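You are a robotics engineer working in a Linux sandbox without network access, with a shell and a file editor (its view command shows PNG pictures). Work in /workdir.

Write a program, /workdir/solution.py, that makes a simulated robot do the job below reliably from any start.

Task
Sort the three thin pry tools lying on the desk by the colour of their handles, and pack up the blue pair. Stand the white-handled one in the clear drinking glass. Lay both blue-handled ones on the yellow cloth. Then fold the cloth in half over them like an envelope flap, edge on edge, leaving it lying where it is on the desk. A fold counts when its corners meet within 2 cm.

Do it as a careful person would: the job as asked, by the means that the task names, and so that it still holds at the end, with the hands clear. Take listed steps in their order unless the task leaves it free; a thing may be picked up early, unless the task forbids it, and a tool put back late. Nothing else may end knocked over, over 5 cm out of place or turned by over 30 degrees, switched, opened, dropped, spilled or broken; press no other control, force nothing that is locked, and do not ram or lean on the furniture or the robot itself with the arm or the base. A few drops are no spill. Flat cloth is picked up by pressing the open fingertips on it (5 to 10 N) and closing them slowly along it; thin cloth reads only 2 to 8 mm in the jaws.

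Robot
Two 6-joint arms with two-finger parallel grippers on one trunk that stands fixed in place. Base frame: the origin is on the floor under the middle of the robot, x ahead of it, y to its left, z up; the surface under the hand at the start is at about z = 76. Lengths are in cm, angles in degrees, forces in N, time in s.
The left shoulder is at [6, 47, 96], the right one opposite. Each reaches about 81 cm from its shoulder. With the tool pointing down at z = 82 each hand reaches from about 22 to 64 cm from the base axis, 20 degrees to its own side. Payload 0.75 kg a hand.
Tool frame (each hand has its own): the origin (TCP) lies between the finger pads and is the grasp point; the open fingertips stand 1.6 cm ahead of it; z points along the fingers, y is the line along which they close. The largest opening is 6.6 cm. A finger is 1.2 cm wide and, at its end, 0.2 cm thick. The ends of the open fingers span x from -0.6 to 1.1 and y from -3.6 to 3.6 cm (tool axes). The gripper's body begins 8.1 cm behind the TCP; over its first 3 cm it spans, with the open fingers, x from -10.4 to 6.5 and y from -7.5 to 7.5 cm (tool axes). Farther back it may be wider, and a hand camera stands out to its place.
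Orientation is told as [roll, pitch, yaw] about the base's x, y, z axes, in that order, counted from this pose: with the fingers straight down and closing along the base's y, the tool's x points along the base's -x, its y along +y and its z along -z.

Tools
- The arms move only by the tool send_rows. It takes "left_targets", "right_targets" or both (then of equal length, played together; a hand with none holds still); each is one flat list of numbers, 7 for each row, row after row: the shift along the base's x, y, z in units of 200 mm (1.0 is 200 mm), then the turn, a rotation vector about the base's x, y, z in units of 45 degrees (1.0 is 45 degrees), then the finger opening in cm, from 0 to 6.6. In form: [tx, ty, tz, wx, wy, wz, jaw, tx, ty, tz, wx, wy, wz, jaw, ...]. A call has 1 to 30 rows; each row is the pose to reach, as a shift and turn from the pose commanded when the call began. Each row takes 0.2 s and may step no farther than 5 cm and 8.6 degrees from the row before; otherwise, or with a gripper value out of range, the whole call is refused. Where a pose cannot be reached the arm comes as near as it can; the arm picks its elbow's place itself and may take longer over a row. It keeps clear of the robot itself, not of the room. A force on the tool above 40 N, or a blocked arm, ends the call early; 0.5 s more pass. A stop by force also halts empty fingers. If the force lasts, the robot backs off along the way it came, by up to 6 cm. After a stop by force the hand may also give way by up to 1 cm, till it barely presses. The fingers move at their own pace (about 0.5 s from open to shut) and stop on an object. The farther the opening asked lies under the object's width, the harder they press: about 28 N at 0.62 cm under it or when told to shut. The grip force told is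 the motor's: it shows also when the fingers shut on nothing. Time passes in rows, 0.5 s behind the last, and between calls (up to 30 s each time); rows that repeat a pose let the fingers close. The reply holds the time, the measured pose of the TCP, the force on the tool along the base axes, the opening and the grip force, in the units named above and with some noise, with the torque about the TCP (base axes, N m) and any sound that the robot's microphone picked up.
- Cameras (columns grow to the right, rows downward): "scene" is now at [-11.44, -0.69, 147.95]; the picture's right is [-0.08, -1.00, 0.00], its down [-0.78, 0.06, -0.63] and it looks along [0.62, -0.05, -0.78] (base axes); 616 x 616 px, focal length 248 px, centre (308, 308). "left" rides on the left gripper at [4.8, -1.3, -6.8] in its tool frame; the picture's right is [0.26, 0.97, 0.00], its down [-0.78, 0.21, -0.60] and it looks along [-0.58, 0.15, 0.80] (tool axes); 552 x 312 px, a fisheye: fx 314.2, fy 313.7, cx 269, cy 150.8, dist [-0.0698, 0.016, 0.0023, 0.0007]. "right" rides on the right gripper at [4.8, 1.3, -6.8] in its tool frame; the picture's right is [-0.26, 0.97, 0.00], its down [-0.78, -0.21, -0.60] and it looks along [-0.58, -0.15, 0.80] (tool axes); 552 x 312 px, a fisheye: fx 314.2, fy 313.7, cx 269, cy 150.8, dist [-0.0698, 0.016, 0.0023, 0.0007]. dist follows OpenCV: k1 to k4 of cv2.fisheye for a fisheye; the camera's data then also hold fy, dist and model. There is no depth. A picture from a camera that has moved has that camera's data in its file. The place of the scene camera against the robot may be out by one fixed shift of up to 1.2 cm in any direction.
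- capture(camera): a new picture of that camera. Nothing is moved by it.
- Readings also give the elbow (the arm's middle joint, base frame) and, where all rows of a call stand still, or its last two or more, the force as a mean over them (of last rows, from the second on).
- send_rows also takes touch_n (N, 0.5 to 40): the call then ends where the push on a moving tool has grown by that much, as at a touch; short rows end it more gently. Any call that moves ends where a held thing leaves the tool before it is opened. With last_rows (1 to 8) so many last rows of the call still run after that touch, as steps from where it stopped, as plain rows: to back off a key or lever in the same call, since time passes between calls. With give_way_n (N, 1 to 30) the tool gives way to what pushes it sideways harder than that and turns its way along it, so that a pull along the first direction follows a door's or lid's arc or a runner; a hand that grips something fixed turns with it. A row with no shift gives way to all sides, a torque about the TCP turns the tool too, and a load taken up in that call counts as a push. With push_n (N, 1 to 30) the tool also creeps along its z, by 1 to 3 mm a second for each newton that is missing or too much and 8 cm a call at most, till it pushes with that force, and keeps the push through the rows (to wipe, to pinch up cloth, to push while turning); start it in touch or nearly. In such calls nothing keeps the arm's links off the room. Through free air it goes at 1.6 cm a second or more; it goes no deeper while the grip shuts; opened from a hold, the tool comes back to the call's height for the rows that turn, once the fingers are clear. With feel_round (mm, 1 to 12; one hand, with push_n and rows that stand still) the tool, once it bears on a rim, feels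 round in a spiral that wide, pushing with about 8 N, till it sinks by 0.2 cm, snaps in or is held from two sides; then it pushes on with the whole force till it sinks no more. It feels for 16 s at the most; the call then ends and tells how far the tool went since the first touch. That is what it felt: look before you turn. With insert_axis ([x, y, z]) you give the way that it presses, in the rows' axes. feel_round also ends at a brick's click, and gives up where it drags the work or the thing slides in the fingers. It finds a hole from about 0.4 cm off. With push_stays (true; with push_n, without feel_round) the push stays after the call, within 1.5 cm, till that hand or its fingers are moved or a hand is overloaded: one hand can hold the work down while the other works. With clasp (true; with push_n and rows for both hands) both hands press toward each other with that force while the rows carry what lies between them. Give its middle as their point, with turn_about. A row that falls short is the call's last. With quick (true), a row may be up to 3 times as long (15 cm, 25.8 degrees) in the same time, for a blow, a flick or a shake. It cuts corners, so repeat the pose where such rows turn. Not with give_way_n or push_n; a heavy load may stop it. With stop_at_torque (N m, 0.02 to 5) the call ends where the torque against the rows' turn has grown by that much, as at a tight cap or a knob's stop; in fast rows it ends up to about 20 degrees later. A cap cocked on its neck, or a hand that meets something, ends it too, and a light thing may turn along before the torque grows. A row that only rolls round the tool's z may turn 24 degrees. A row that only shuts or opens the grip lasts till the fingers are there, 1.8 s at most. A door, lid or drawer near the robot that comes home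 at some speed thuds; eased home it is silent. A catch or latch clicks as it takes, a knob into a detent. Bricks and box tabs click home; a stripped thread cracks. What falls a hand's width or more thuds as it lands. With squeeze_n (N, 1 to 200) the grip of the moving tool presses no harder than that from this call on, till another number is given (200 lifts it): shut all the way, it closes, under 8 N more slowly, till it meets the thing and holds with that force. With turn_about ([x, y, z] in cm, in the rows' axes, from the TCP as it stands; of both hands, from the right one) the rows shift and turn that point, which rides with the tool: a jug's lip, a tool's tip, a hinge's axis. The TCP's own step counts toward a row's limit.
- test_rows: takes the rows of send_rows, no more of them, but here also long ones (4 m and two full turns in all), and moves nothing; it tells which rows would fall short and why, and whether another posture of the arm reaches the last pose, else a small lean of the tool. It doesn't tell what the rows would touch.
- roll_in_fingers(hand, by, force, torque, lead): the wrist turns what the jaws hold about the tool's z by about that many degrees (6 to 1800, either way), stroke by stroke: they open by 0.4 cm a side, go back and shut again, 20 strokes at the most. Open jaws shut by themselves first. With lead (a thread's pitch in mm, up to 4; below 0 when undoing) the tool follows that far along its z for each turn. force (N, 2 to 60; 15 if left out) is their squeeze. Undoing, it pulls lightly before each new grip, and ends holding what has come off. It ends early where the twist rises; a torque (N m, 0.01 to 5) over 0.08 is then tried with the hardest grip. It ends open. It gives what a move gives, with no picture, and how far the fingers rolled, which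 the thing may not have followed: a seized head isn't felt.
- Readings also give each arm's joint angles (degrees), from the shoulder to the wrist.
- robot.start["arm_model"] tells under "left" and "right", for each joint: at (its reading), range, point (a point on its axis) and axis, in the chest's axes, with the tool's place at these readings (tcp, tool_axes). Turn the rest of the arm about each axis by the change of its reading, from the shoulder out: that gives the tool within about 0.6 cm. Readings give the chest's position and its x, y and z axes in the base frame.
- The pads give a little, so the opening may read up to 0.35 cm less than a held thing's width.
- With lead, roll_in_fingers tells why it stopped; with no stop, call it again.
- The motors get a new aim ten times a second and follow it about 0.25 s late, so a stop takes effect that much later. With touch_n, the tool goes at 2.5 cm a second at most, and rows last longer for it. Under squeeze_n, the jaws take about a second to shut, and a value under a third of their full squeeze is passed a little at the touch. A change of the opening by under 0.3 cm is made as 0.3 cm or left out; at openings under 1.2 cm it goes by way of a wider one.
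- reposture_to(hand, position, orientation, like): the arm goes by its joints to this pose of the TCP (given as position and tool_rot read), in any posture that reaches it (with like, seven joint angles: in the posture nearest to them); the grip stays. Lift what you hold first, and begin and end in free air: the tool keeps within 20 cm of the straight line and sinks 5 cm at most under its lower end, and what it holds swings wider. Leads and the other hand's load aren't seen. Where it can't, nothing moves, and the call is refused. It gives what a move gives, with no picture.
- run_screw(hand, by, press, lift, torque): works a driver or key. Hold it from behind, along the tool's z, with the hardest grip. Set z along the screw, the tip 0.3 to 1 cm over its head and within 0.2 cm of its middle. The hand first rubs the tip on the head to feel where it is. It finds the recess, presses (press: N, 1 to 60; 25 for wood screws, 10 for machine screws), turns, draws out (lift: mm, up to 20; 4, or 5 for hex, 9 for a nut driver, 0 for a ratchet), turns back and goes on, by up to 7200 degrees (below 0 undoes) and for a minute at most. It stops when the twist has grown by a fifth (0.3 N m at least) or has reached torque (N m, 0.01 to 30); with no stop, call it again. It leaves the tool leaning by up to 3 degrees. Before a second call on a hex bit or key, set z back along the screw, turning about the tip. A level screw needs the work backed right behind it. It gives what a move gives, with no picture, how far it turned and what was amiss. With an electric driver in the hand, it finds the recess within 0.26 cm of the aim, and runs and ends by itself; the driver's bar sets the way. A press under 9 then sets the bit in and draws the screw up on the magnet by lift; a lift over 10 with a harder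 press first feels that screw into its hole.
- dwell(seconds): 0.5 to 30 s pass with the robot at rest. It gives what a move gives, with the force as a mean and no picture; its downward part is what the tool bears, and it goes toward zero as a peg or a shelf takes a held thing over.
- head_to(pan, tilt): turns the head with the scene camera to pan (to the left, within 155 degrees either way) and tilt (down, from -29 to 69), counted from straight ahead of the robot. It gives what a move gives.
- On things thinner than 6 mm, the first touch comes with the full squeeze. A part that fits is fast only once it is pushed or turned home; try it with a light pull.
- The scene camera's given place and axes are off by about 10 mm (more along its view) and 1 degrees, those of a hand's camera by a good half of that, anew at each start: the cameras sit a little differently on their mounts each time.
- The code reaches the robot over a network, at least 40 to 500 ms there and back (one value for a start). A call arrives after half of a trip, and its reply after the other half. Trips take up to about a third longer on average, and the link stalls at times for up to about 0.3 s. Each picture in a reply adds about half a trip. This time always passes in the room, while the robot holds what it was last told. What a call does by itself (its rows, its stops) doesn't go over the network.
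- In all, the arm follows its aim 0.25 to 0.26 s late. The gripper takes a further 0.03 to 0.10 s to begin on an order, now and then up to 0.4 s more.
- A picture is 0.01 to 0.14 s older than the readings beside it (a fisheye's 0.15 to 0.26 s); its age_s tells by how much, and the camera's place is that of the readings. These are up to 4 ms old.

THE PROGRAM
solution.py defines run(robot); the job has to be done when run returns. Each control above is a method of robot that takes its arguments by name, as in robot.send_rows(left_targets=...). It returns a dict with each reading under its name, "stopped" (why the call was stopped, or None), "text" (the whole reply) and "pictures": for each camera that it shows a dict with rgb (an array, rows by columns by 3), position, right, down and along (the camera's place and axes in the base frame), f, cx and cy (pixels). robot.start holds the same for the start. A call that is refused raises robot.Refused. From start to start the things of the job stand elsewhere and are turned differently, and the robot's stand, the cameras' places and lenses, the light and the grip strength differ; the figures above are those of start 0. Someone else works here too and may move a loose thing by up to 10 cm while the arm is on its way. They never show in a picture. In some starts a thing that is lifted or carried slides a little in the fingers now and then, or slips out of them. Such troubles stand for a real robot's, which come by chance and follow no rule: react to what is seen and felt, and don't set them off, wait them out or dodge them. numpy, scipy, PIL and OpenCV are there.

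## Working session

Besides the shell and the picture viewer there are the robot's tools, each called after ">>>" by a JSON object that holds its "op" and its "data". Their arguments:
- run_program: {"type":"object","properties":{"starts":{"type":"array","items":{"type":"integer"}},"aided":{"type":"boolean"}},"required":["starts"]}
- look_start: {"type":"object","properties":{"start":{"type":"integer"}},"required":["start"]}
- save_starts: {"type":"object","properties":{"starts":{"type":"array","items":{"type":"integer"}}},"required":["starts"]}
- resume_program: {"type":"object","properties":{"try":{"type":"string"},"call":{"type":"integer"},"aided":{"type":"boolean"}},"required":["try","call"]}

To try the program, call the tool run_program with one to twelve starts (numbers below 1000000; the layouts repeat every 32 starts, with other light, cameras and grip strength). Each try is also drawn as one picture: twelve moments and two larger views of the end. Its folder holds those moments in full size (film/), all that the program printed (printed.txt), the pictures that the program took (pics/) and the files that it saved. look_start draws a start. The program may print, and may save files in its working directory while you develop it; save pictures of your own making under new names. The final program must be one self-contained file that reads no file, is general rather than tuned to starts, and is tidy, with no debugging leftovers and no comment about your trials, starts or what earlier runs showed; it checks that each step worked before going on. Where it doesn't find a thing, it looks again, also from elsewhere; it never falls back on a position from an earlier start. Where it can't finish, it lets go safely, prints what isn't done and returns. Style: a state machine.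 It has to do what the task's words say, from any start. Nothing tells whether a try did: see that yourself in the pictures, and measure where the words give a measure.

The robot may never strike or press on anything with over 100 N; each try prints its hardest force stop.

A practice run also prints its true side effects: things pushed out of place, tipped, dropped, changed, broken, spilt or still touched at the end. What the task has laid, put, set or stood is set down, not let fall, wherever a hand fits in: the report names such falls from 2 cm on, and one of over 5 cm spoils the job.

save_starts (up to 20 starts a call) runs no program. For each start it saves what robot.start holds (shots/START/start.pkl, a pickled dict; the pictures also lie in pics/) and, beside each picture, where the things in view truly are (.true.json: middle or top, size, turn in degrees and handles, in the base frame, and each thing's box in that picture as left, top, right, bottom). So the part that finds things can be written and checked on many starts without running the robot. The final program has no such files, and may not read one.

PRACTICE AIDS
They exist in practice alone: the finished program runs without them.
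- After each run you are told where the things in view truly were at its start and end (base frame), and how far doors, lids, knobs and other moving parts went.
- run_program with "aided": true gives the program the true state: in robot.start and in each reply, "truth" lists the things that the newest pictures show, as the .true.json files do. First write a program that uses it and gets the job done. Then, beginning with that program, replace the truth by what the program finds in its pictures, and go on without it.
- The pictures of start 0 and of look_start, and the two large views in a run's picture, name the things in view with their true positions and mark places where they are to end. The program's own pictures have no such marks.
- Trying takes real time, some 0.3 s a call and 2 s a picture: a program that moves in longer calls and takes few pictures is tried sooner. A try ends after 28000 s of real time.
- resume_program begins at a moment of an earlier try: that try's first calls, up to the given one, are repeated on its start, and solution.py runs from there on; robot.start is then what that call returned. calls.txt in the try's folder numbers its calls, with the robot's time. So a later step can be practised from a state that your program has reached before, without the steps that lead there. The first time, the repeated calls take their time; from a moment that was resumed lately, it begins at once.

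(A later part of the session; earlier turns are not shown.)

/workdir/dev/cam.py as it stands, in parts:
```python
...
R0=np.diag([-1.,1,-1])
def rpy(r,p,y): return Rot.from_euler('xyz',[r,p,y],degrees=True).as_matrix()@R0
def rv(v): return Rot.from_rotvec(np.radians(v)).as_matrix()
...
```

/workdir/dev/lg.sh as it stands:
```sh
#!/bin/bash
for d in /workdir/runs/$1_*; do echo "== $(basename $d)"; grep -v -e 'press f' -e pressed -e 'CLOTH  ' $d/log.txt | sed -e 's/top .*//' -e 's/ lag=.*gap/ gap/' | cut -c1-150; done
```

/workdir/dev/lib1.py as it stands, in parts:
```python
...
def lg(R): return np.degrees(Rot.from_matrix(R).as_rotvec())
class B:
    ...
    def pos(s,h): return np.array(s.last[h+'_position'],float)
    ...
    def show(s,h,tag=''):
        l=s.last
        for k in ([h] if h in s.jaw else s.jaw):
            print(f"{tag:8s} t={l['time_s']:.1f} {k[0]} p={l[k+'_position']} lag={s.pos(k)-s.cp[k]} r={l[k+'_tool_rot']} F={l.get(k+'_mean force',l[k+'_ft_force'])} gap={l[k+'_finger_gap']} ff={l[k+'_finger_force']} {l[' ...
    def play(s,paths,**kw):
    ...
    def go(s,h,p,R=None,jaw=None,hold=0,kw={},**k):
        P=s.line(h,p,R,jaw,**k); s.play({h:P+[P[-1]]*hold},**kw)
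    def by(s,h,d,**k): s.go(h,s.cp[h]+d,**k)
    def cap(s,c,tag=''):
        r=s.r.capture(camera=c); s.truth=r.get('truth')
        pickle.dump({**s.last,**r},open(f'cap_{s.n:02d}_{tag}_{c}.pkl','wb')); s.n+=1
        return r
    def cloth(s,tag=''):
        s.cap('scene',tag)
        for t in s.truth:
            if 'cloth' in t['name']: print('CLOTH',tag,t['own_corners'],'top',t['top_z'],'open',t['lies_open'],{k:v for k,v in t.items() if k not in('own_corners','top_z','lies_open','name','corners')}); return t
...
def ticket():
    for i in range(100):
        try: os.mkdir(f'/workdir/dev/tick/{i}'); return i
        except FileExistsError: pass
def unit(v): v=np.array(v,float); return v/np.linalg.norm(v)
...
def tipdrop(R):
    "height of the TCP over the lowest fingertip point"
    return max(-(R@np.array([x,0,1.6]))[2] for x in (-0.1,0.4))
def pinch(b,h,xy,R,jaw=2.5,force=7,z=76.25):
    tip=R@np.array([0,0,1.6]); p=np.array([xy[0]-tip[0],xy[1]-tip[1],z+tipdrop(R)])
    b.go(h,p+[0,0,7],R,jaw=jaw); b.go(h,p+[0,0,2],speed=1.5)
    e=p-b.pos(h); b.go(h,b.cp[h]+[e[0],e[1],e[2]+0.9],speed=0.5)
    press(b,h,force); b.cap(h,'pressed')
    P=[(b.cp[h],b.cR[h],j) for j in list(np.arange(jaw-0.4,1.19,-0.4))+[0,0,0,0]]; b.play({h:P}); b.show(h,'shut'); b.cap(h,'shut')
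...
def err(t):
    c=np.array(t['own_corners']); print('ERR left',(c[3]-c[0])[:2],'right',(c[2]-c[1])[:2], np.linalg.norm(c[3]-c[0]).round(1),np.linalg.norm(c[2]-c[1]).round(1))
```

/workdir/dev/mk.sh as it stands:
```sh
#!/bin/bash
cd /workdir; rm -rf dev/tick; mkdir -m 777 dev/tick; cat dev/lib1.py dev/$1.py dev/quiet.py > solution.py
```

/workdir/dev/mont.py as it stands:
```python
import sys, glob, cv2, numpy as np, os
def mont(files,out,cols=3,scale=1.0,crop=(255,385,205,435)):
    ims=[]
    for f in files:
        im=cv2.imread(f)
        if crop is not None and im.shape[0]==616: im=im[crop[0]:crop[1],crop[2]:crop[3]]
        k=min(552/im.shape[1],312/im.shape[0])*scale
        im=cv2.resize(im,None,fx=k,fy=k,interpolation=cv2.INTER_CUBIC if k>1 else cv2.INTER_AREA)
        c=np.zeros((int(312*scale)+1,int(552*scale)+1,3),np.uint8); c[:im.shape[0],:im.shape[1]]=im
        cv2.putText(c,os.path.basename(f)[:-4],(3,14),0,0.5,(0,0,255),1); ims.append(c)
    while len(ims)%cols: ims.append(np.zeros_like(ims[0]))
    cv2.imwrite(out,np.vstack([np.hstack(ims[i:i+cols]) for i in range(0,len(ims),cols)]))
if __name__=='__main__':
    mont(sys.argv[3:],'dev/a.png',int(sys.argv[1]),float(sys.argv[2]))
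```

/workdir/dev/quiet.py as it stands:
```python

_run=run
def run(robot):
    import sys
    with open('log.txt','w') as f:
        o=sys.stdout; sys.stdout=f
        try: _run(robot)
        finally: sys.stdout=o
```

>>> {"op": "run_program", "data": {"starts": [0,32,64,96,128,160], "aided": true}}

```text
start 0: the program ran to its end; ended at 78 s after 43 calls; force stops 0; side effects: none; picture: runs/013_start0/film.png
truly, at the start (base frame, cm): pry tool middle [30.3, 24.0, 76.4], turned -90.0 degrees; beaker top [47.5, 18.4, 77.2], turned -120.0 degrees; pry tool middle [30.3, 19.0, 76.4], turned -90.0 degrees; microfibre cloth middle [40.3, -7.3, 76.3], its own corners [[23.8, 9.7, 76.3], [23.5, -22.7, 76.4], [55.8, -23.5, 76.5], [56.0, 8.7, 76.7]], 100% lying open; pry tool middle [30.3, 14.0, 76.4], turned -90.0 degrees; right desk area top [40.2, -7.2, 76.0], turned -90.0 degrees; rinsing glass middle [47.5, 18.4, 80.6], turned -120.0 degrees; task lamp switch middle [54.6, -26.2, 78.8], slid to 0.0 (shut 0.0, open 0.7); joystick middle [66.9, 14.8, 89.3], turned to -0.0 degrees (shut 0.0, open -12.0); coin button middle [67.9, 27.0, 87.5], slid to -0.0 (shut 0.0, open 0.3); start button middle [64.6, 7.4, 81.1], slid to -0.0 (shut 0.0, open 0.3); select button middle [67.5, 2.4, 81.1], slid to -0.0 (shut 0.0, open 0.3); b button middle [72.7, 3.9, 85.8], slid to -0.0 (shut 0.0, open 0.3); arcade control panel middle [72.1, 8.9, 85.3], turned to -0.0 degrees (shut 0.0, open 75.0); screen link lead middle [78.6, 31.4, 98.8]; a button middle [74.9, 0.8, 86.0], slid to -0.0 (shut 0.0, open 0.3)
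truly, at the end (base frame, cm): pry tool middle [30.3, 24.0, 76.4], turned -90.0 degrees; beaker top [47.5, 18.4, 77.2], turned -120.0 degrees; pry tool middle [30.3, 19.0, 76.4], turned -90.0 degrees; microfibre cloth middle [29.3, -6.3, 76.4], its own corners [[25.2, 10.6, 76.3], [22.3, -21.5, 76.2], [20.2, -20.7, 72.3], [21.9, 11.0, 75.3]], 53% lying open; pry tool middle [30.3, 14.0, 76.4], turned -90.0 degrees; right desk area top [40.2, -7.2, 76.0], turned -90.0 degrees; task lamp switch middle [54.6, -26.2, 78.8], slid to 0.0 (shut 0.0, open 0.7); rinsing glass middle [47.5, 18.4, 80.6], turned -120.0 degrees
truly, parts that move: task lamp switch slides from 0 (shut) to 7 (open) mm: 0 at the start, 0 to 0 on the way, 0 at the end; joystick turns from 0 (shut) to -12 (open) degrees: -0 at the start, -0 to -0 on the way, -0 at the end; coin button slides from 0 (shut) to 3 (open) mm: -0 at the start, -0 to -0 on the way, -0 at the end; start button slides from 0 (shut) to 3 (open) mm: -0 at the start, -0 to -0 on the way, -0 at the end; select button slides from 0 (shut) to 3 (open) mm: -0 at the start, -0 to -0 on the way, -0 at the end; b button slides from 0 (shut) to 3 (open) mm: -0 at the start, -0 to -0 on the way, -0 at the end; arcade control panel turns from 0 (shut) to 75 (open) degrees: -0 at the start, -0 to -0 on the way, -0 at the end; a button slides from 0 (shut) to 3 (open) mm: -0 at the start, -0 to -0 on the way, -0 at the end

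start 32: the program ran to its end; ended at 96 s after 45 calls; force stops 0; side effects: none; picture: runs/013_start32/film.png
truly, at the start (base frame, cm): pry tool middle [30.3, 24.0, 76.4], turned -90.0 degrees; beaker top [47.5, 18.4, 77.2], turned -120.0 degrees; pry tool middle [30.3, 19.0, 76.4], turned -90.0 degrees; microfibre cloth middle [40.3, -7.3, 76.3], its own corners [[23.8, 9.7, 76.3], [23.5, -22.7, 76.4], [55.8, -23.5, 76.5], [56.0, 8.8, 76.7]], 100% lying open; pry tool middle [30.3, 14.0, 76.4], turned -90.0 degrees; right desk area top [40.2, -7.2, 76.0], turned -90.0 degrees; coin button middle [67.9, 27.0, 87.5], slid to -0.0 (shut 0.0, open 0.3); rinsing glass middle [47.5, 18.4, 80.6], turned -120.0 degrees; nippers handle middle [60.3, 46.7, 76.7], turned to -0.0 degrees (shut 0.0, open 14.0); blue nippers middle [63.2, 45.8, 76.7], turned -129.0 degrees; circuit board middle [65.9, 39.8, 76.9], turned -38.0 degrees; joystick middle [66.9, 14.8, 89.3], turned to -0.0 degrees (shut 0.0, open -12.0); screen link lead middle [78.6, 31.4, 98.8]; video plug middle [69.1, 42.5, 76.8], turned -38.0 degrees; board power plug middle [70.2, 41.0, 76.7], turned -38.0 degrees; barrel plug middle [71.9, 36.7, 76.7], turned -139.0 degrees
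truly, at the end (base frame, cm): pry tool middle [30.3, 24.0, 76.4], turned -90.0 degrees; beaker top [47.5, 18.4, 77.2], turned -120.0 degrees; pry tool middle [30.3, 19.0, 76.4], turned -90.0 degrees; microfibre cloth middle [32.2, -8.4, 76.7], its own corners [[26.2, 10.0, 76.3], [20.4, -21.8, 75.9], [28.2, -24.0, 77.6], [34.1, 7.4, 78.5]], 53% lying open; pry tool middle [30.3, 14.0, 76.4], turned -90.0 degrees; right desk area top [40.2, -7.2, 76.0], turned -90.0 degrees; wall lamp button middle [63.0, -61.1, 98.2], slid to -0.0 (shut 0.0, open 0.3); task lamp switch middle [54.6, -26.2, 78.8], slid to 0.0 (shut 0.0, open 0.7); rinsing glass middle [47.5, 18.4, 80.6], turned -120.0 degrees
truly, parts that move: coin button slides from 0 (shut) to 3 (open) mm: -0 at the start, -0 to -0 on the way, -0 at the end; nippers handle turns from 0 (shut) to 14 (open) degrees: -0 at the start, -0 to -0 on the way, -0 at the end; joystick turns from 0 (shut) to -12 (open) degrees: -0 at the start, -0 to -0 on the way, -0 at the end; select button slides from 0 (shut) to 3 (open) mm: -0 at the start, -0 to -0 on the way, -0 at the end; r button slides from 0 (shut) to 3 (open) mm: -0 at the start, -0 to -0 on the way, -0 at the end; a button slides from 0 (shut) to 3 (open) mm: -0 at the start, -0 to -0 on the way, -0 at the end; start button slides from 0 (shut) to 3 (open) mm: -0 at the start, -0 to -0 on the way, -0 at the end; b button slides from 0 (shut) to 3 (open) mm: -0 at the start, -0 to -0 on the way, -0 at the end

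start 64: the program ran to its end; ended at 72 s after 46 calls; force stops 0; side effects: none; picture: runs/013_start64/film.png
truly, at the start (base frame, cm): pry tool middle [30.3, 24.0, 76.4], turned -90.0 degrees; beaker top [47.5, 18.4, 77.2], turned -120.0 degrees; pry tool middle [30.3, 19.0, 76.4], turned -90.0 degrees; microfibre cloth middle [40.3, -7.3, 76.3], its own corners [[23.8, 9.7, 76.3], [23.5, -22.7, 76.4], [55.8, -23.5, 76.5], [56.0, 8.7, 76.7]], 100% lying open; pry tool middle [30.3, 14.0, 76.4], turned -90.0 degrees; right desk area top [40.2, -7.2, 76.0], turned -90.0 degrees; rinsing glass middle [47.5, 18.4, 80.6], turned -120.0 degrees; coin button middle [67.9, 27.0, 87.5], slid to -0.0 (shut 0.0, open 0.3); joystick middle [66.9, 14.8, 89.3], turned to -0.0 degrees (shut 0.0, open -12.0); start button middle [64.6, 7.4, 81.1], slid to -0.0 (shut 0.0, open 0.3); select button middle [67.5, 2.4, 81.1], slid to -0.0 (shut 0.0, open 0.3); nippers handle middle [60.3, 46.7, 76.7], turned to -0.0 degrees (shut 0.0, open 14.0); blue nippers middle [63.2, 45.8, 76.7], turned -129.0 degrees; circuit board middle [65.9, 39.8, 76.9], turned -38.0 degrees; b button middle [72.7, 3.9, 85.8], slid to -0.0 (shut 0.0, open 0.3); screen link lead middle [78.6, 31.4, 98.8]
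truly, at the end (base frame, cm): pry tool middle [30.3, 24.0, 76.4], turned -90.0 degrees; beaker top [47.5, 18.4, 77.2], turned -120.0 degrees; pry tool middle [30.3, 19.0, 76.4], turned -90.0 degrees; microfibre cloth middle [32.0, -7.7, 76.8], its own corners [[24.6, 9.2, 76.3], [23.4, -23.1, 76.5], [29.4, -23.1, 77.4], [30.8, 8.7, 77.4]], 48% lying open; pry tool middle [30.3, 14.0, 76.4], turned -90.0 degrees; right desk area top [40.2, -7.2, 76.0], turned -90.0 degrees; rinsing glass middle [47.5, 18.4, 80.6], turned -120.0 degrees; monitor power button middle [73.3, -39.6, 100.6], slid to -0.0 (shut 0.0, open 0.2)
truly, parts that move: coin button slides from 0 (shut) to 3 (open) mm: -0 at the start, -0 to -0 on the way, -0 at the end; joystick turns from 0 (shut) to -12 (open) degrees: -0 at the start, -0 to -0 on the way, -0 at the end; start button slides from 0 (shut) to 3 (open) mm: -0 at the start, -0 to -0 on the way, -0 at the end; select button slides from 0 (shut) to 3 (open) mm: -0 at the start, -0 to -0 on the way, -0 at the end; nippers handle turns from 0 (shut) to 14 (open) degrees: -0 at the start, -0 to -0 on the way, -0 at the end; b button slides from 0 (shut) to 3 (open) mm: -0 at the start, -0 to -0 on the way, -0 at the end; arcade control panel turns from 0 (shut) to 75 (open) degrees: -0 at the start, -0 to -0 on the way, -0 at the end; a button slides from 0 (shut) to 3 (open) mm: -0 at the start, -0 to -0 on the way, -0 at the end

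start 96: the program ran to its end; ended at 68 s after 39 calls; force stops 0; side effects: none; picture: runs/013_start96/film.png
truly, at the start (base frame, cm): pry tool middle [30.3, 24.0, 76.4], turned -90.0 degrees; pry tool middle [30.3, 19.0, 76.4], turned -90.0 degrees; microfibre cloth middle [40.3, -7.3, 76.3], its own corners [[23.8, 9.7, 76.3], [23.5, -22.7, 76.4], [55.8, -23.5, 76.5], [56.0, 8.7, 76.7]], 100% lying open; pry tool middle [30.3, 14.0, 76.4], turned -90.0 degrees; right desk area top [40.2, -7.2, 76.0], turned -90.0 degrees; rinsing glass middle [47.5, 18.4, 80.6], turned -120.0 degrees; joystick middle [66.9, 14.8, 89.3], turned to -0.0 degrees (shut 0.0, open -12.0); coin button middle [67.9, 27.0, 87.5], slid to -0.0 (shut 0.0, open 0.3); task lamp switch middle [54.6, -26.2, 78.8], slid to 0.0 (shut 0.0, open 0.7); start button middle [64.6, 7.4, 81.1], slid to -0.0 (shut 0.0, open 0.3); select button middle [67.5, 2.4, 81.1], slid to -0.0 (shut 0.0, open 0.3); arcade control panel middle [72.1, 8.9, 85.3], turned to -0.0 degrees (shut 0.0, open 75.0); circuit board middle [65.9, 39.8, 76.9], turned -38.0 degrees; nippers handle middle [60.3, 46.7, 76.7], turned to -0.0 degrees (shut 0.0, open 14.0); blue nippers middle [63.2, 45.8, 76.7], turned -129.0 degrees; b button middle [72.7, 3.9, 85.8], slid to -0.0 (shut 0.0, open 0.3)
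truly, at the end (base frame, cm): pry tool middle [30.3, 24.0, 76.4], turned -90.0 degrees; pry tool middle [30.3, 19.0, 76.4], turned -90.0 degrees; microfibre cloth middle [33.3, -8.6, 76.8], its own corners [[24.4, 9.4, 76.3], [23.9, -22.8, 76.4], [24.4, -23.7, 77.8], [48.7, -4.4, 76.5]], 55% lying open; pry tool middle [30.3, 14.0, 76.4], turned -90.0 degrees; right desk area top [40.2, -7.2, 76.0], turned -90.0 degrees; task lamp switch middle [54.6, -26.2, 78.8], slid to 0.0 (shut 0.0, open 0.7); rinsing glass middle [47.5, 18.4, 80.6], turned -120.0 degrees
truly, parts that move: joystick turns from 0 (shut) to -12 (open) degrees: -0 at the start, -0 to -0 on the way, -0 at the end; coin button slides from 0 (shut) to 3 (open) mm: -0 at the start, -0 to -0 on the way, -0 at the end; task lamp switch slides from 0 (shut) to 7 (open) mm: 0 at the start, 0 to 0 on the way, 0 at the end; start button slides from 0 (shut) to 3 (open) mm: -0 at the start, -0 to -0 on the way, -0 at the end; select button slides from 0 (shut) to 3 (open) mm: -0 at the start, -0 to -0 on the way, -0 at the end; arcade control panel turns from 0 (shut) to 75 (open) degrees: -0 at the start, -0 to -0 on the way, -0 at the end; nippers handle turns from 0 (shut) to 14 (open) degrees: -0 at the start, -0 to -0 on the way, -0 at the end; b button slides from 0 (shut) to 3 (open) mm: -0 at the start, -0 to -0 on the way, -0 at the end

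start 128: the program ran to its end; ended at 92 s after 44 calls; force stops 0; side effects: none; picture: runs/013_start128/film.png
truly, at the start (base frame, cm): pry tool middle [30.3, 24.0, 76.4], turned -90.0 degrees; beaker top [47.5, 18.4, 77.2], turned -120.0 degrees; pry tool middle [30.3, 19.0, 76.4], turned -90.0 degrees; microfibre cloth middle [40.3, -7.3, 76.3], its own corners [[23.8, 9.7, 76.3], [23.5, -22.7, 76.4], [55.8, -23.5, 76.5], [56.0, 8.7, 76.7]], 100% lying open; pry tool middle [30.3, 14.0, 76.4], turned -90.0 degrees; right desk area top [40.2, -7.2, 76.0], turned -90.0 degrees; rinsing glass middle [47.5, 18.4, 80.6], turned -120.0 degrees; coin button middle [67.9, 27.0, 87.5], slid to -0.0 (shut 0.0, open 0.3); joystick middle [66.9, 14.8, 89.3], turned to -0.0 degrees (shut 0.0, open -12.0); start button middle [64.6, 7.4, 81.1], slid to -0.0 (shut 0.0, open 0.3); screen link lead middle [78.6, 31.4, 98.8]; select button middle [67.5, 2.4, 81.1], slid to -0.0 (shut 0.0, open 0.3); circuit board middle [65.9, 39.8, 76.9], turned -38.0 degrees; nippers handle middle [60.3, 46.7, 76.7], turned to -0.0 degrees (shut 0.0, open 14.0); blue nippers middle [63.2, 45.8, 76.7], turned -129.0 degrees; arcade control panel middle [72.1, 8.9, 85.3], turned to -0.0 degrees (shut 0.0, open 75.0)
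truly, at the end (base frame, cm): pry tool middle [30.3, 24.0, 76.4], turned -90.0 degrees; beaker top [47.5, 18.4, 77.2], turned -120.0 degrees; pry tool middle [30.3, 19.0, 76.4], turned -90.0 degrees; microfibre cloth middle [29.3, -6.2, 76.8], its own corners [[22.8, 10.2, 76.3], [22.5, -21.8, 76.5], [30.0, -20.8, 77.4], [26.5, 10.2, 78.7]], 43% lying open; pry tool middle [30.3, 14.0, 76.4], turned -90.0 degrees; right desk area top [40.2, -7.2, 76.0], turned -90.0 degrees; rinsing glass middle [47.5, 18.4, 80.6], turned -120.0 degrees
truly, parts that move: coin button slides from 0 (shut) to 3 (open) mm: -0 at the start, -0 to -0 on the way, -0 at the end; joystick turns from 0 (shut) to -12 (open) degrees: -0 at the start, -0 to -0 on the way, -0 at the end; start button slides from 0 (shut) to 3 (open) mm: -0 at the start, -0 to -0 on the way, -0 at the end; select button slides from 0 (shut) to 3 (open) mm: -0 at the start, -0 to -0 on the way, -0 at the end; nippers handle turns from 0 (shut) to 14 (open) degrees: -0 at the start, -0 to -0 on the way, -0 at the end; arcade control panel turns from 0 (shut) to 75 (open) degrees: -0 at the start, -0 to -0 on the way, -0 at the end; b button slides from 0 (shut) to 3 (open) mm: -0 at the start, -0 to -0 on the way, -0 at the end; a button slides from 0 (shut) to 3 (open) mm: -0 at the start, -0 to -0 on the way, -0 at the end

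start 160: the program ran to its end; ended at 72 s after 43 calls; force stops 0; side effects: none; picture: runs/013_start160/film.png
truly, at the start (base frame, cm): pry tool middle [30.3, 24.0, 76.4], turned -90.0 degrees; pry tool middle [30.3, 19.0, 76.4], turned -90.0 degrees; microfibre cloth middle [40.3, -7.3, 76.3], its own corners [[23.8, 9.7, 76.3], [23.5, -22.7, 76.4], [55.8, -23.5, 76.5], [56.0, 8.7, 76.7]], 100% lying open; pry tool middle [30.3, 14.0, 76.4], turned -90.0 degrees; right desk area top [40.2, -7.2, 76.0], turned -90.0 degrees; rinsing glass middle [47.5, 18.4, 80.6], turned -120.0 degrees; coin button middle [67.9, 27.0, 87.5], slid to -0.0 (shut 0.0, open 0.3); nippers handle middle [60.3, 46.7, 76.7], turned to -0.0 degrees (shut 0.0, open 14.0); joystick middle [66.9, 14.8, 89.3], turned to -0.0 degrees (shut 0.0, open -12.0); blue nippers middle [63.2, 45.8, 76.7], turned -129.0 degrees; circuit board middle [65.9, 39.8, 76.9], turned -38.0 degrees; screen link lead middle [78.6, 31.4, 98.8]; video plug middle [69.1, 42.5, 76.8], turned -38.0 degrees; board power plug middle [70.2, 40.9, 76.7], turned -38.0 degrees; barrel plug middle [71.9, 36.7, 76.7], turned -139.0 degrees; board power lead middle [73.0, 45.4, 77.7]
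truly, at the end (base frame, cm): pry tool middle [30.3, 24.0, 76.4], turned -90.0 degrees; beaker top [47.5, 18.4, 77.2], turned -120.0 degrees; pry tool middle [30.3, 19.0, 76.4], turned -90.0 degrees; microfibre cloth middle [29.0, -6.3, 76.8], its own corners [[23.6, 9.9, 76.3], [22.7, -22.0, 76.4], [27.2, -21.0, 77.4], [24.7, 9.8, 79.9]], 45% lying open; pry tool middle [30.3, 14.0, 76.4], turned -90.0 degrees; right desk area top [40.2, -7.2, 76.0], turned -90.0 degrees; rinsing glass middle [47.5, 18.4, 80.6], turned -120.0 degrees
truly, parts that move: coin button slides from 0 (shut) to 3 (open) mm: -0 at the start, -0 to -0 on the way, -0 at the end; nippers handle turns from 0 (shut) to 14 (open) degrees: -0 at the start, -0 to -0 on the way, -0 at the end; joystick turns from 0 (shut) to -12 (open) degrees: -0 at the start, -0 to -0 on the way, -0 at the end; start button slides from 0 (shut) to 3 (open) mm: -0 at the start, -0 to -0 on the way, -0 at the end; select button slides from 0 (shut) to 3 (open) mm: -0 at the start, -0 to -0 on the way, -0 at the end; b button slides from 0 (shut) to 3 (open) mm: -0 at the start, -0 to -0 on the way, -0 at the end; r button slides from 0 (shut) to 3 (open) mm: -0 at the start, -0 to -0 on the way, -0 at the end; a button slides from 0 (shut) to 3 (open) mm: -0 at the start, -0 to -0 on the way, -0 at the end
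```

```bash
cd /workdir; dev/lg.sh 013
```

```text
== 013_start0
1 {'a': 3.2, 'b': 0.3, 'phi': 0, 'jaw': 4.5}
shut     t=22.2 r p=[55.39, -20.53, 78.18] gap=0.48 ff=28.1 
there    t=34.6 r p=[23.6, -19.42, 79.2] gap=0.41 ff=28.3 
CLOTH there [[25.4, 9.4, 76.3], [22.8, -22.8, 76.4], [24.9, -20.4, 77.3], [46.0, -6.6, 76.5]] 
CLOTH first [[25.4, 9.4, 76.3], [23.0, -22.9, 76.3], [19.3, -23.1, 76.9], [46.0, -6.6, 76.5]] 
ERR left [ 20.6 -16. ] right [-3.7 -0.2] 26.1 3.8
shut     t=61.0 r p=[43.22, -7.97, 77.76] gap=0.78 ff=14.4 
there    t=70.4 r p=[25.48, 6.39, 78.93] gap=0.78 ff=14.2 
CLOTH there [[25.3, 10.7, 76.3], [22.3, -21.4, 76.4], [27.4, -20.6, 77.6], [27.3, 6.1, 77.2]] 
CLOTH second [[25.2, 10.6, 76.3], [22.3, -21.5, 76.2], [20.2, -20.7, 72.3], [21.9, 11.0, 75.3]] 
ERR left [-3.3  0.4] right [-2.1  0.8] 3.5 4.5
== 013_start128
5 {'a': 1.0, 'b': 1.0, 'phi': 0, 'jaw': 3.5}
shut     t=22.8 r p=[54.48, -21.37, 78.12] gap=0.68 ff=9.8 
there    t=35.4 r p=[24.37, -21.75, 79.12] gap=0.54 ff=5.0 
CLOTH there [[24.8, 9.4, 76.3], [22.5, -22.6, 76.2], [25.4, -21.7, 77.6], [47.9, -6.2, 76.5]] 
CLOTH first [[24.8, 9.4, 76.3], [22.3, -22.2, 76.1], [22.1, -24.3, 78.6], [48.0, -6.2, 76.5]] 
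ERR left [ 23.2 -15.6] right [-0.2 -2.1] 28.0 3.3
shut     t=67.4 r p=[46.94, -5.85, 77.76] gap=0.6 ff=5.8 
there    t=78.7 r p=[25.53, 8.61, 78.99] gap=0.34 ff=28.6 
CLOTH there [[22.7, 10.3, 76.3], [22.5, -21.8, 76.4], [30.0, -20.8, 77.4], [26.5, 9.1, 78.1]] 
CLOTH second [[22.8, 10.2, 76.3], [22.5, -21.8, 76.5], [30.0, -20.8, 77.4], [26.5, 10.2, 78.7]] 
ERR left [3.7 0. ] right [7.5 1. ] 4.4 7.6
== 013_start160
0 {'a': 2.3, 'b': 0.5, 'phi': 0, 'jaw': 3.5}
shut     t=16.6 r p=[55.19, -21.34, 78.18] gap=0.42 ff=32.8 
there    t=29.2 r p=[23.8, -20.25, 79.3] gap=0.38 ff=32.4 
CLOTH there [[25.1, 9.3, 76.3], [22.9, -23.0, 76.4], [24.6, -20.9, 77.5], [46.1, -6.0, 76.5]] 
CLOTH first [[25.0, 9.1, 76.3], [22.8, -23.2, 76.3], [20.2, -24.2, 77.1], [46.0, -6.1, 76.5]] 
ERR left [ 21.  -15.2] right [-2.6 -1. ] 25.9 2.9
shut     t=55.0 r p=[43.96, -6.98, 77.77] gap=0.54 ff=6.8 
there    t=64.8 r p=[25.38, 6.98, 78.89] gap=0.54 ff=6.1 
CLOTH there [[23.8, 10.3, 76.3], [22.7, -22.0, 76.5], [27.2, -20.9, 77.4], [26.4, 7.5, 77.9]] 
CLOTH second [[23.6, 9.9, 76.3], [22.7, -22.0, 76.4], [27.2, -21.0, 77.4], [24.7, 9.8, 79.9]] 
ERR left [ 1.1 -0.1] right [4.5 1. ] 3.8 4.7
== 013_start32
3 {'a': 0.6, 'b': 0.6, 'phi': 45, 'jaw': 3.5}
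shut     t=26.9 r p=[55.12, -22.36, 78.02] gap=0.49 ff=8.4 
there    t=40.7 r p=[24.13, -22.52, 78.92] gap=0.41 ff=5.3 
CLOTH there [[26.2, 10.0, 76.3], [20.4, -21.9, 76.1], [23.8, -22.5, 77.1], [48.2, -4.5, 76.5]] 
CLOTH first [[26.2, 10.0, 76.3], [20.4, -21.9, 76.0], [23.3, -24.1, 78.1], [48.2, -4.5, 76.5]] 
ERR left [ 22.  -14.5] right [ 2.9 -2.2] 26.3 4.2
shut     t=76.1 r p=[47.41, -4.14, 77.72] gap=0.37 ff=4.8 
there    t=86.1 r p=[30.82, 4.39, 84.44] gap=0.34 ff=4.1 
CLOTH there [[26.2, 10.0, 76.3], [20.4, -21.8, 75.9], [28.0, -24.1, 77.6], [30.5, 5.2, 84.9]] 
CLOTH second [[26.2, 10.0, 76.3], [20.4, -21.8, 75.9], [28.2, -24.0, 77.6], [34.1, 7.4, 78.5]] 
ERR left [ 7.9 -2.6] right [ 7.8 -2.2] 8.6 8.3
== 013_start64
2 {'a': 1.3, 'b': 1.3, 'phi': 45, 'jaw': 3.5}
shut     t=18.9 r p=[54.32, -21.73, 78.04] gap=0.36 ff=25.9 
there    t=30.3 r p=[24.69, -21.73, 78.82] gap=0.34 ff=25.9 
CLOTH there [[24.7, 9.2, 76.3], [23.3, -23.0, 76.3], [24.8, -21.5, 76.9], [49.5, -5.4, 76.5]] 
CLOTH first [[24.7, 9.2, 76.3], [23.4, -23.1, 76.3], [24.6, -24.4, 77.7], [49.5, -5.4, 76.5]] 
ERR left [ 24.8 -14.6] right [ 1.2 -1.3] 28.8 2.3
shut     t=55.9 r p=[47.92, -5.02, 77.72] gap=0.43 ff=25.9 
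there    t=64.9 r p=[27.72, 5.52, 82.92] gap=0.4 ff=26.0 
CLOTH there [[24.6, 9.2, 76.3], [23.4, -23.1, 76.5], [29.4, -23.1, 77.4], [28.3, 5.6, 80.8]] 
CLOTH second [[24.6, 9.2, 76.3], [23.4, -23.1, 76.5], [29.4, -23.1, 77.4], [30.8, 8.7, 77.4]] 
ERR left [ 6.2 -0.5] right [6. 0.] 6.3 6.1
== 013_start96
4 {'a': 1.5, 'b': 1.5, 'phi': -45, 'jaw': 3.0}
shut     t=17.3 r p=[54.28, -21.83, 78.19] gap=0.42 ff=21.1 
there    t=30.0 r p=[24.92, -20.82, 78.92] gap=0.4 ff=21.5 
CLOTH there [[24.4, 9.4, 76.3], [23.6, -22.8, 76.4], [26.5, -22.7, 77.9], [48.1, -4.6, 76.5]] 
CLOTH first [[24.4, 9.4, 76.3], [23.9, -22.8, 76.4], [22.4, -23.1, 78.2], [48.2, -4.6, 76.5]] 
ERR left [ 23.8 -14. ] right [-1.5 -0.3] 27.6 2.4
shut     t=57.0 r p=[45.85, -4.03, 77.96] gap=0.44 ff=4.3 
STOP stopped in row 5 (right hand): the held thing left the tool; the commanded pose is now the measured one
CLOTH second [[24.4, 9.4, 76.3], [23.9, -22.8, 76.4], [24.4, -23.7, 77.8], [48.7, -4.4, 76.5]] 
ERR left [ 24.3 -13.8] right [ 0.5 -0.9] 27.9 1.7
```

```bash
cd /workdir; python3 dev/mont.py 4 0.75 $(ls runs/013_start0/pics/*scene.png | tail -n 8) $(ls runs/013_start0/pics/*right.png | tail -n 4)  $(ls runs/013_start160/pics/*scene.png | tail -n 1) $(ls runs/013_start64/pics/*scene.png | tail -n 1) $(ls runs/013_start64/pics/*right.png | tail -n 2)
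```

```text
(no output)
```

View /workdir/dev/a.png

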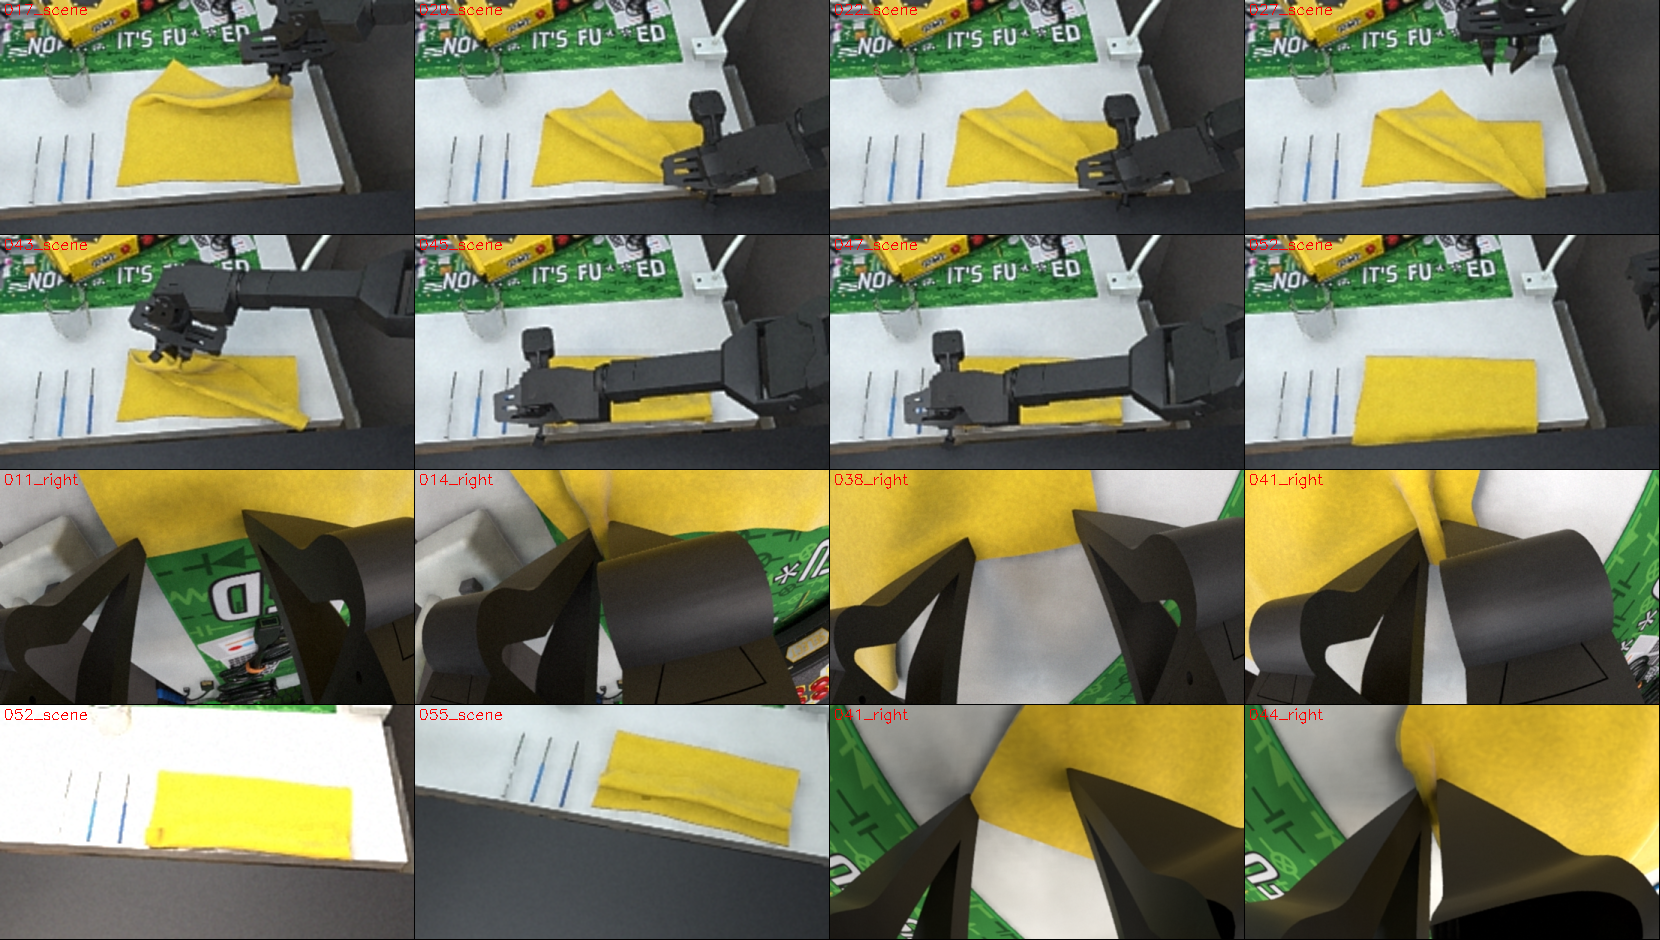

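```bash
cd /workdir
cat > dev/e9.py <<'EOF'
PAR=[dict(a=3.0,b=0.4,phi=0,jaw=4.5,s1=4.5,s2=4.5,H=12,H2=9),
     dict(a=3.0,b=0.4,phi=0,jaw=4.5,s1=6,s2=4.5,H=12,H2=12),
     dict(a=1.3,b=1.3,phi=45,jaw=3.5,s1=2.2,s2=2.2,H=13,H2=10),
     dict(a=1.5,b=1.3,phi=90,jaw=3.5,s1=2.5,s2=2.5,H=13,H2=10)]
def pose(yaw,az=0,t=0): return rv([0,0,az])@rv([0,-t,0])@rv([0,0,yaw-az])@R0
def carry(b,h,xy,R,height,zend,bow=0,speed=1.0,peak=0.5):
    tip=R@np.array([0,0,1.6]); p1=np.array([xy[0]-tip[0],xy[1]-tip[1],zend+tipdrop(R)])
    p0=b.pos(h); Ra=b.cR[h]; w=lg(R@Ra.T); P=[]
    n=int((np.linalg.norm(p1-p0)+height)/speed)
    side=unit([-(p1-p0)[1],(p1-p0)[0],0])*-1
    for k in range(1,n+1):
        s=k/n; v=1-abs((s-peak)/(peak if s<peak else 1-peak))**1.4
        P.append((p0+(p1-p0)*s+[0,0,height*v]+side*bow*v,rv(w*s)@Ra,0))
    for i in range(2):
        b.play({h:P[i*n//2:(i+1)*n//2]}); b.cap('scene')
        if b.last['stopped']: return
    e=p1-b.pos(h); b.go(h,b.cp[h]+e,speed=0.5); b.show(h,'there'); b.cloth('there')
def run(robot):
    k=ticket(); q=PAR[k]; print(k,q)
    b=B(robot); h='right'; A,Bb,phi=q['a'],q['b'],q['phi']
    b.go('left',[25,40,105],rpy(0,0,0))
    c=np.array(b.cloth()['own_corners'])[:,:2]
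    y0,y1={0:(0,0),45:(-135,-45),90:(-90,-90)}[phi]
    pinch(b,h,c[2]+[-Bb,A],pose(y0,y0 if phi==0 else y0+180,10 if phi==0 else 5),q['jaw'])
    carry(b,h,c[1]+[q['s1'],q['s1'] if phi==45 else A],pose(y1,0,25),q['H'],77.3)
    b.go(h,None,jaw=4,n=4,hold=1); b.by(h,[0,0,8],speed=1.5)
    b.go(h,[35,-15,95],rpy(0,0,0)); t=b.cloth('first'); err(t); c=np.array(t['own_corners'])[:,:2]
    e1=unit(c[2]-c[3]); e2=np.array([e1[1],-e1[0]]); az=np.degrees(np.arctan2(-e2[1],-e2[0]))
    y0,y1={0:(az,0),45:(az+135,45),90:(az+90,90)}[phi]
    pinch(b,h,c[3]+A*e1+Bb*e2,pose(y0,y0,10 if phi==90 else 0),q['jaw'])
    carry(b,h,c[0]+[q['s2'],-q['s2'] if phi==45 else -A],pose(y1,0,25),q['H2'],77.3,-2,peak=0.6)
    b.go(h,None,jaw=4,n=4,hold=1); b.by(h,[0,0,8],speed=1.5)
    b.go(h,[25,-35,100],rpy(0,0,0)); t=b.cloth('second'); err(t)
EOF
dev/mk.sh e9
```

```text
(no output)
```

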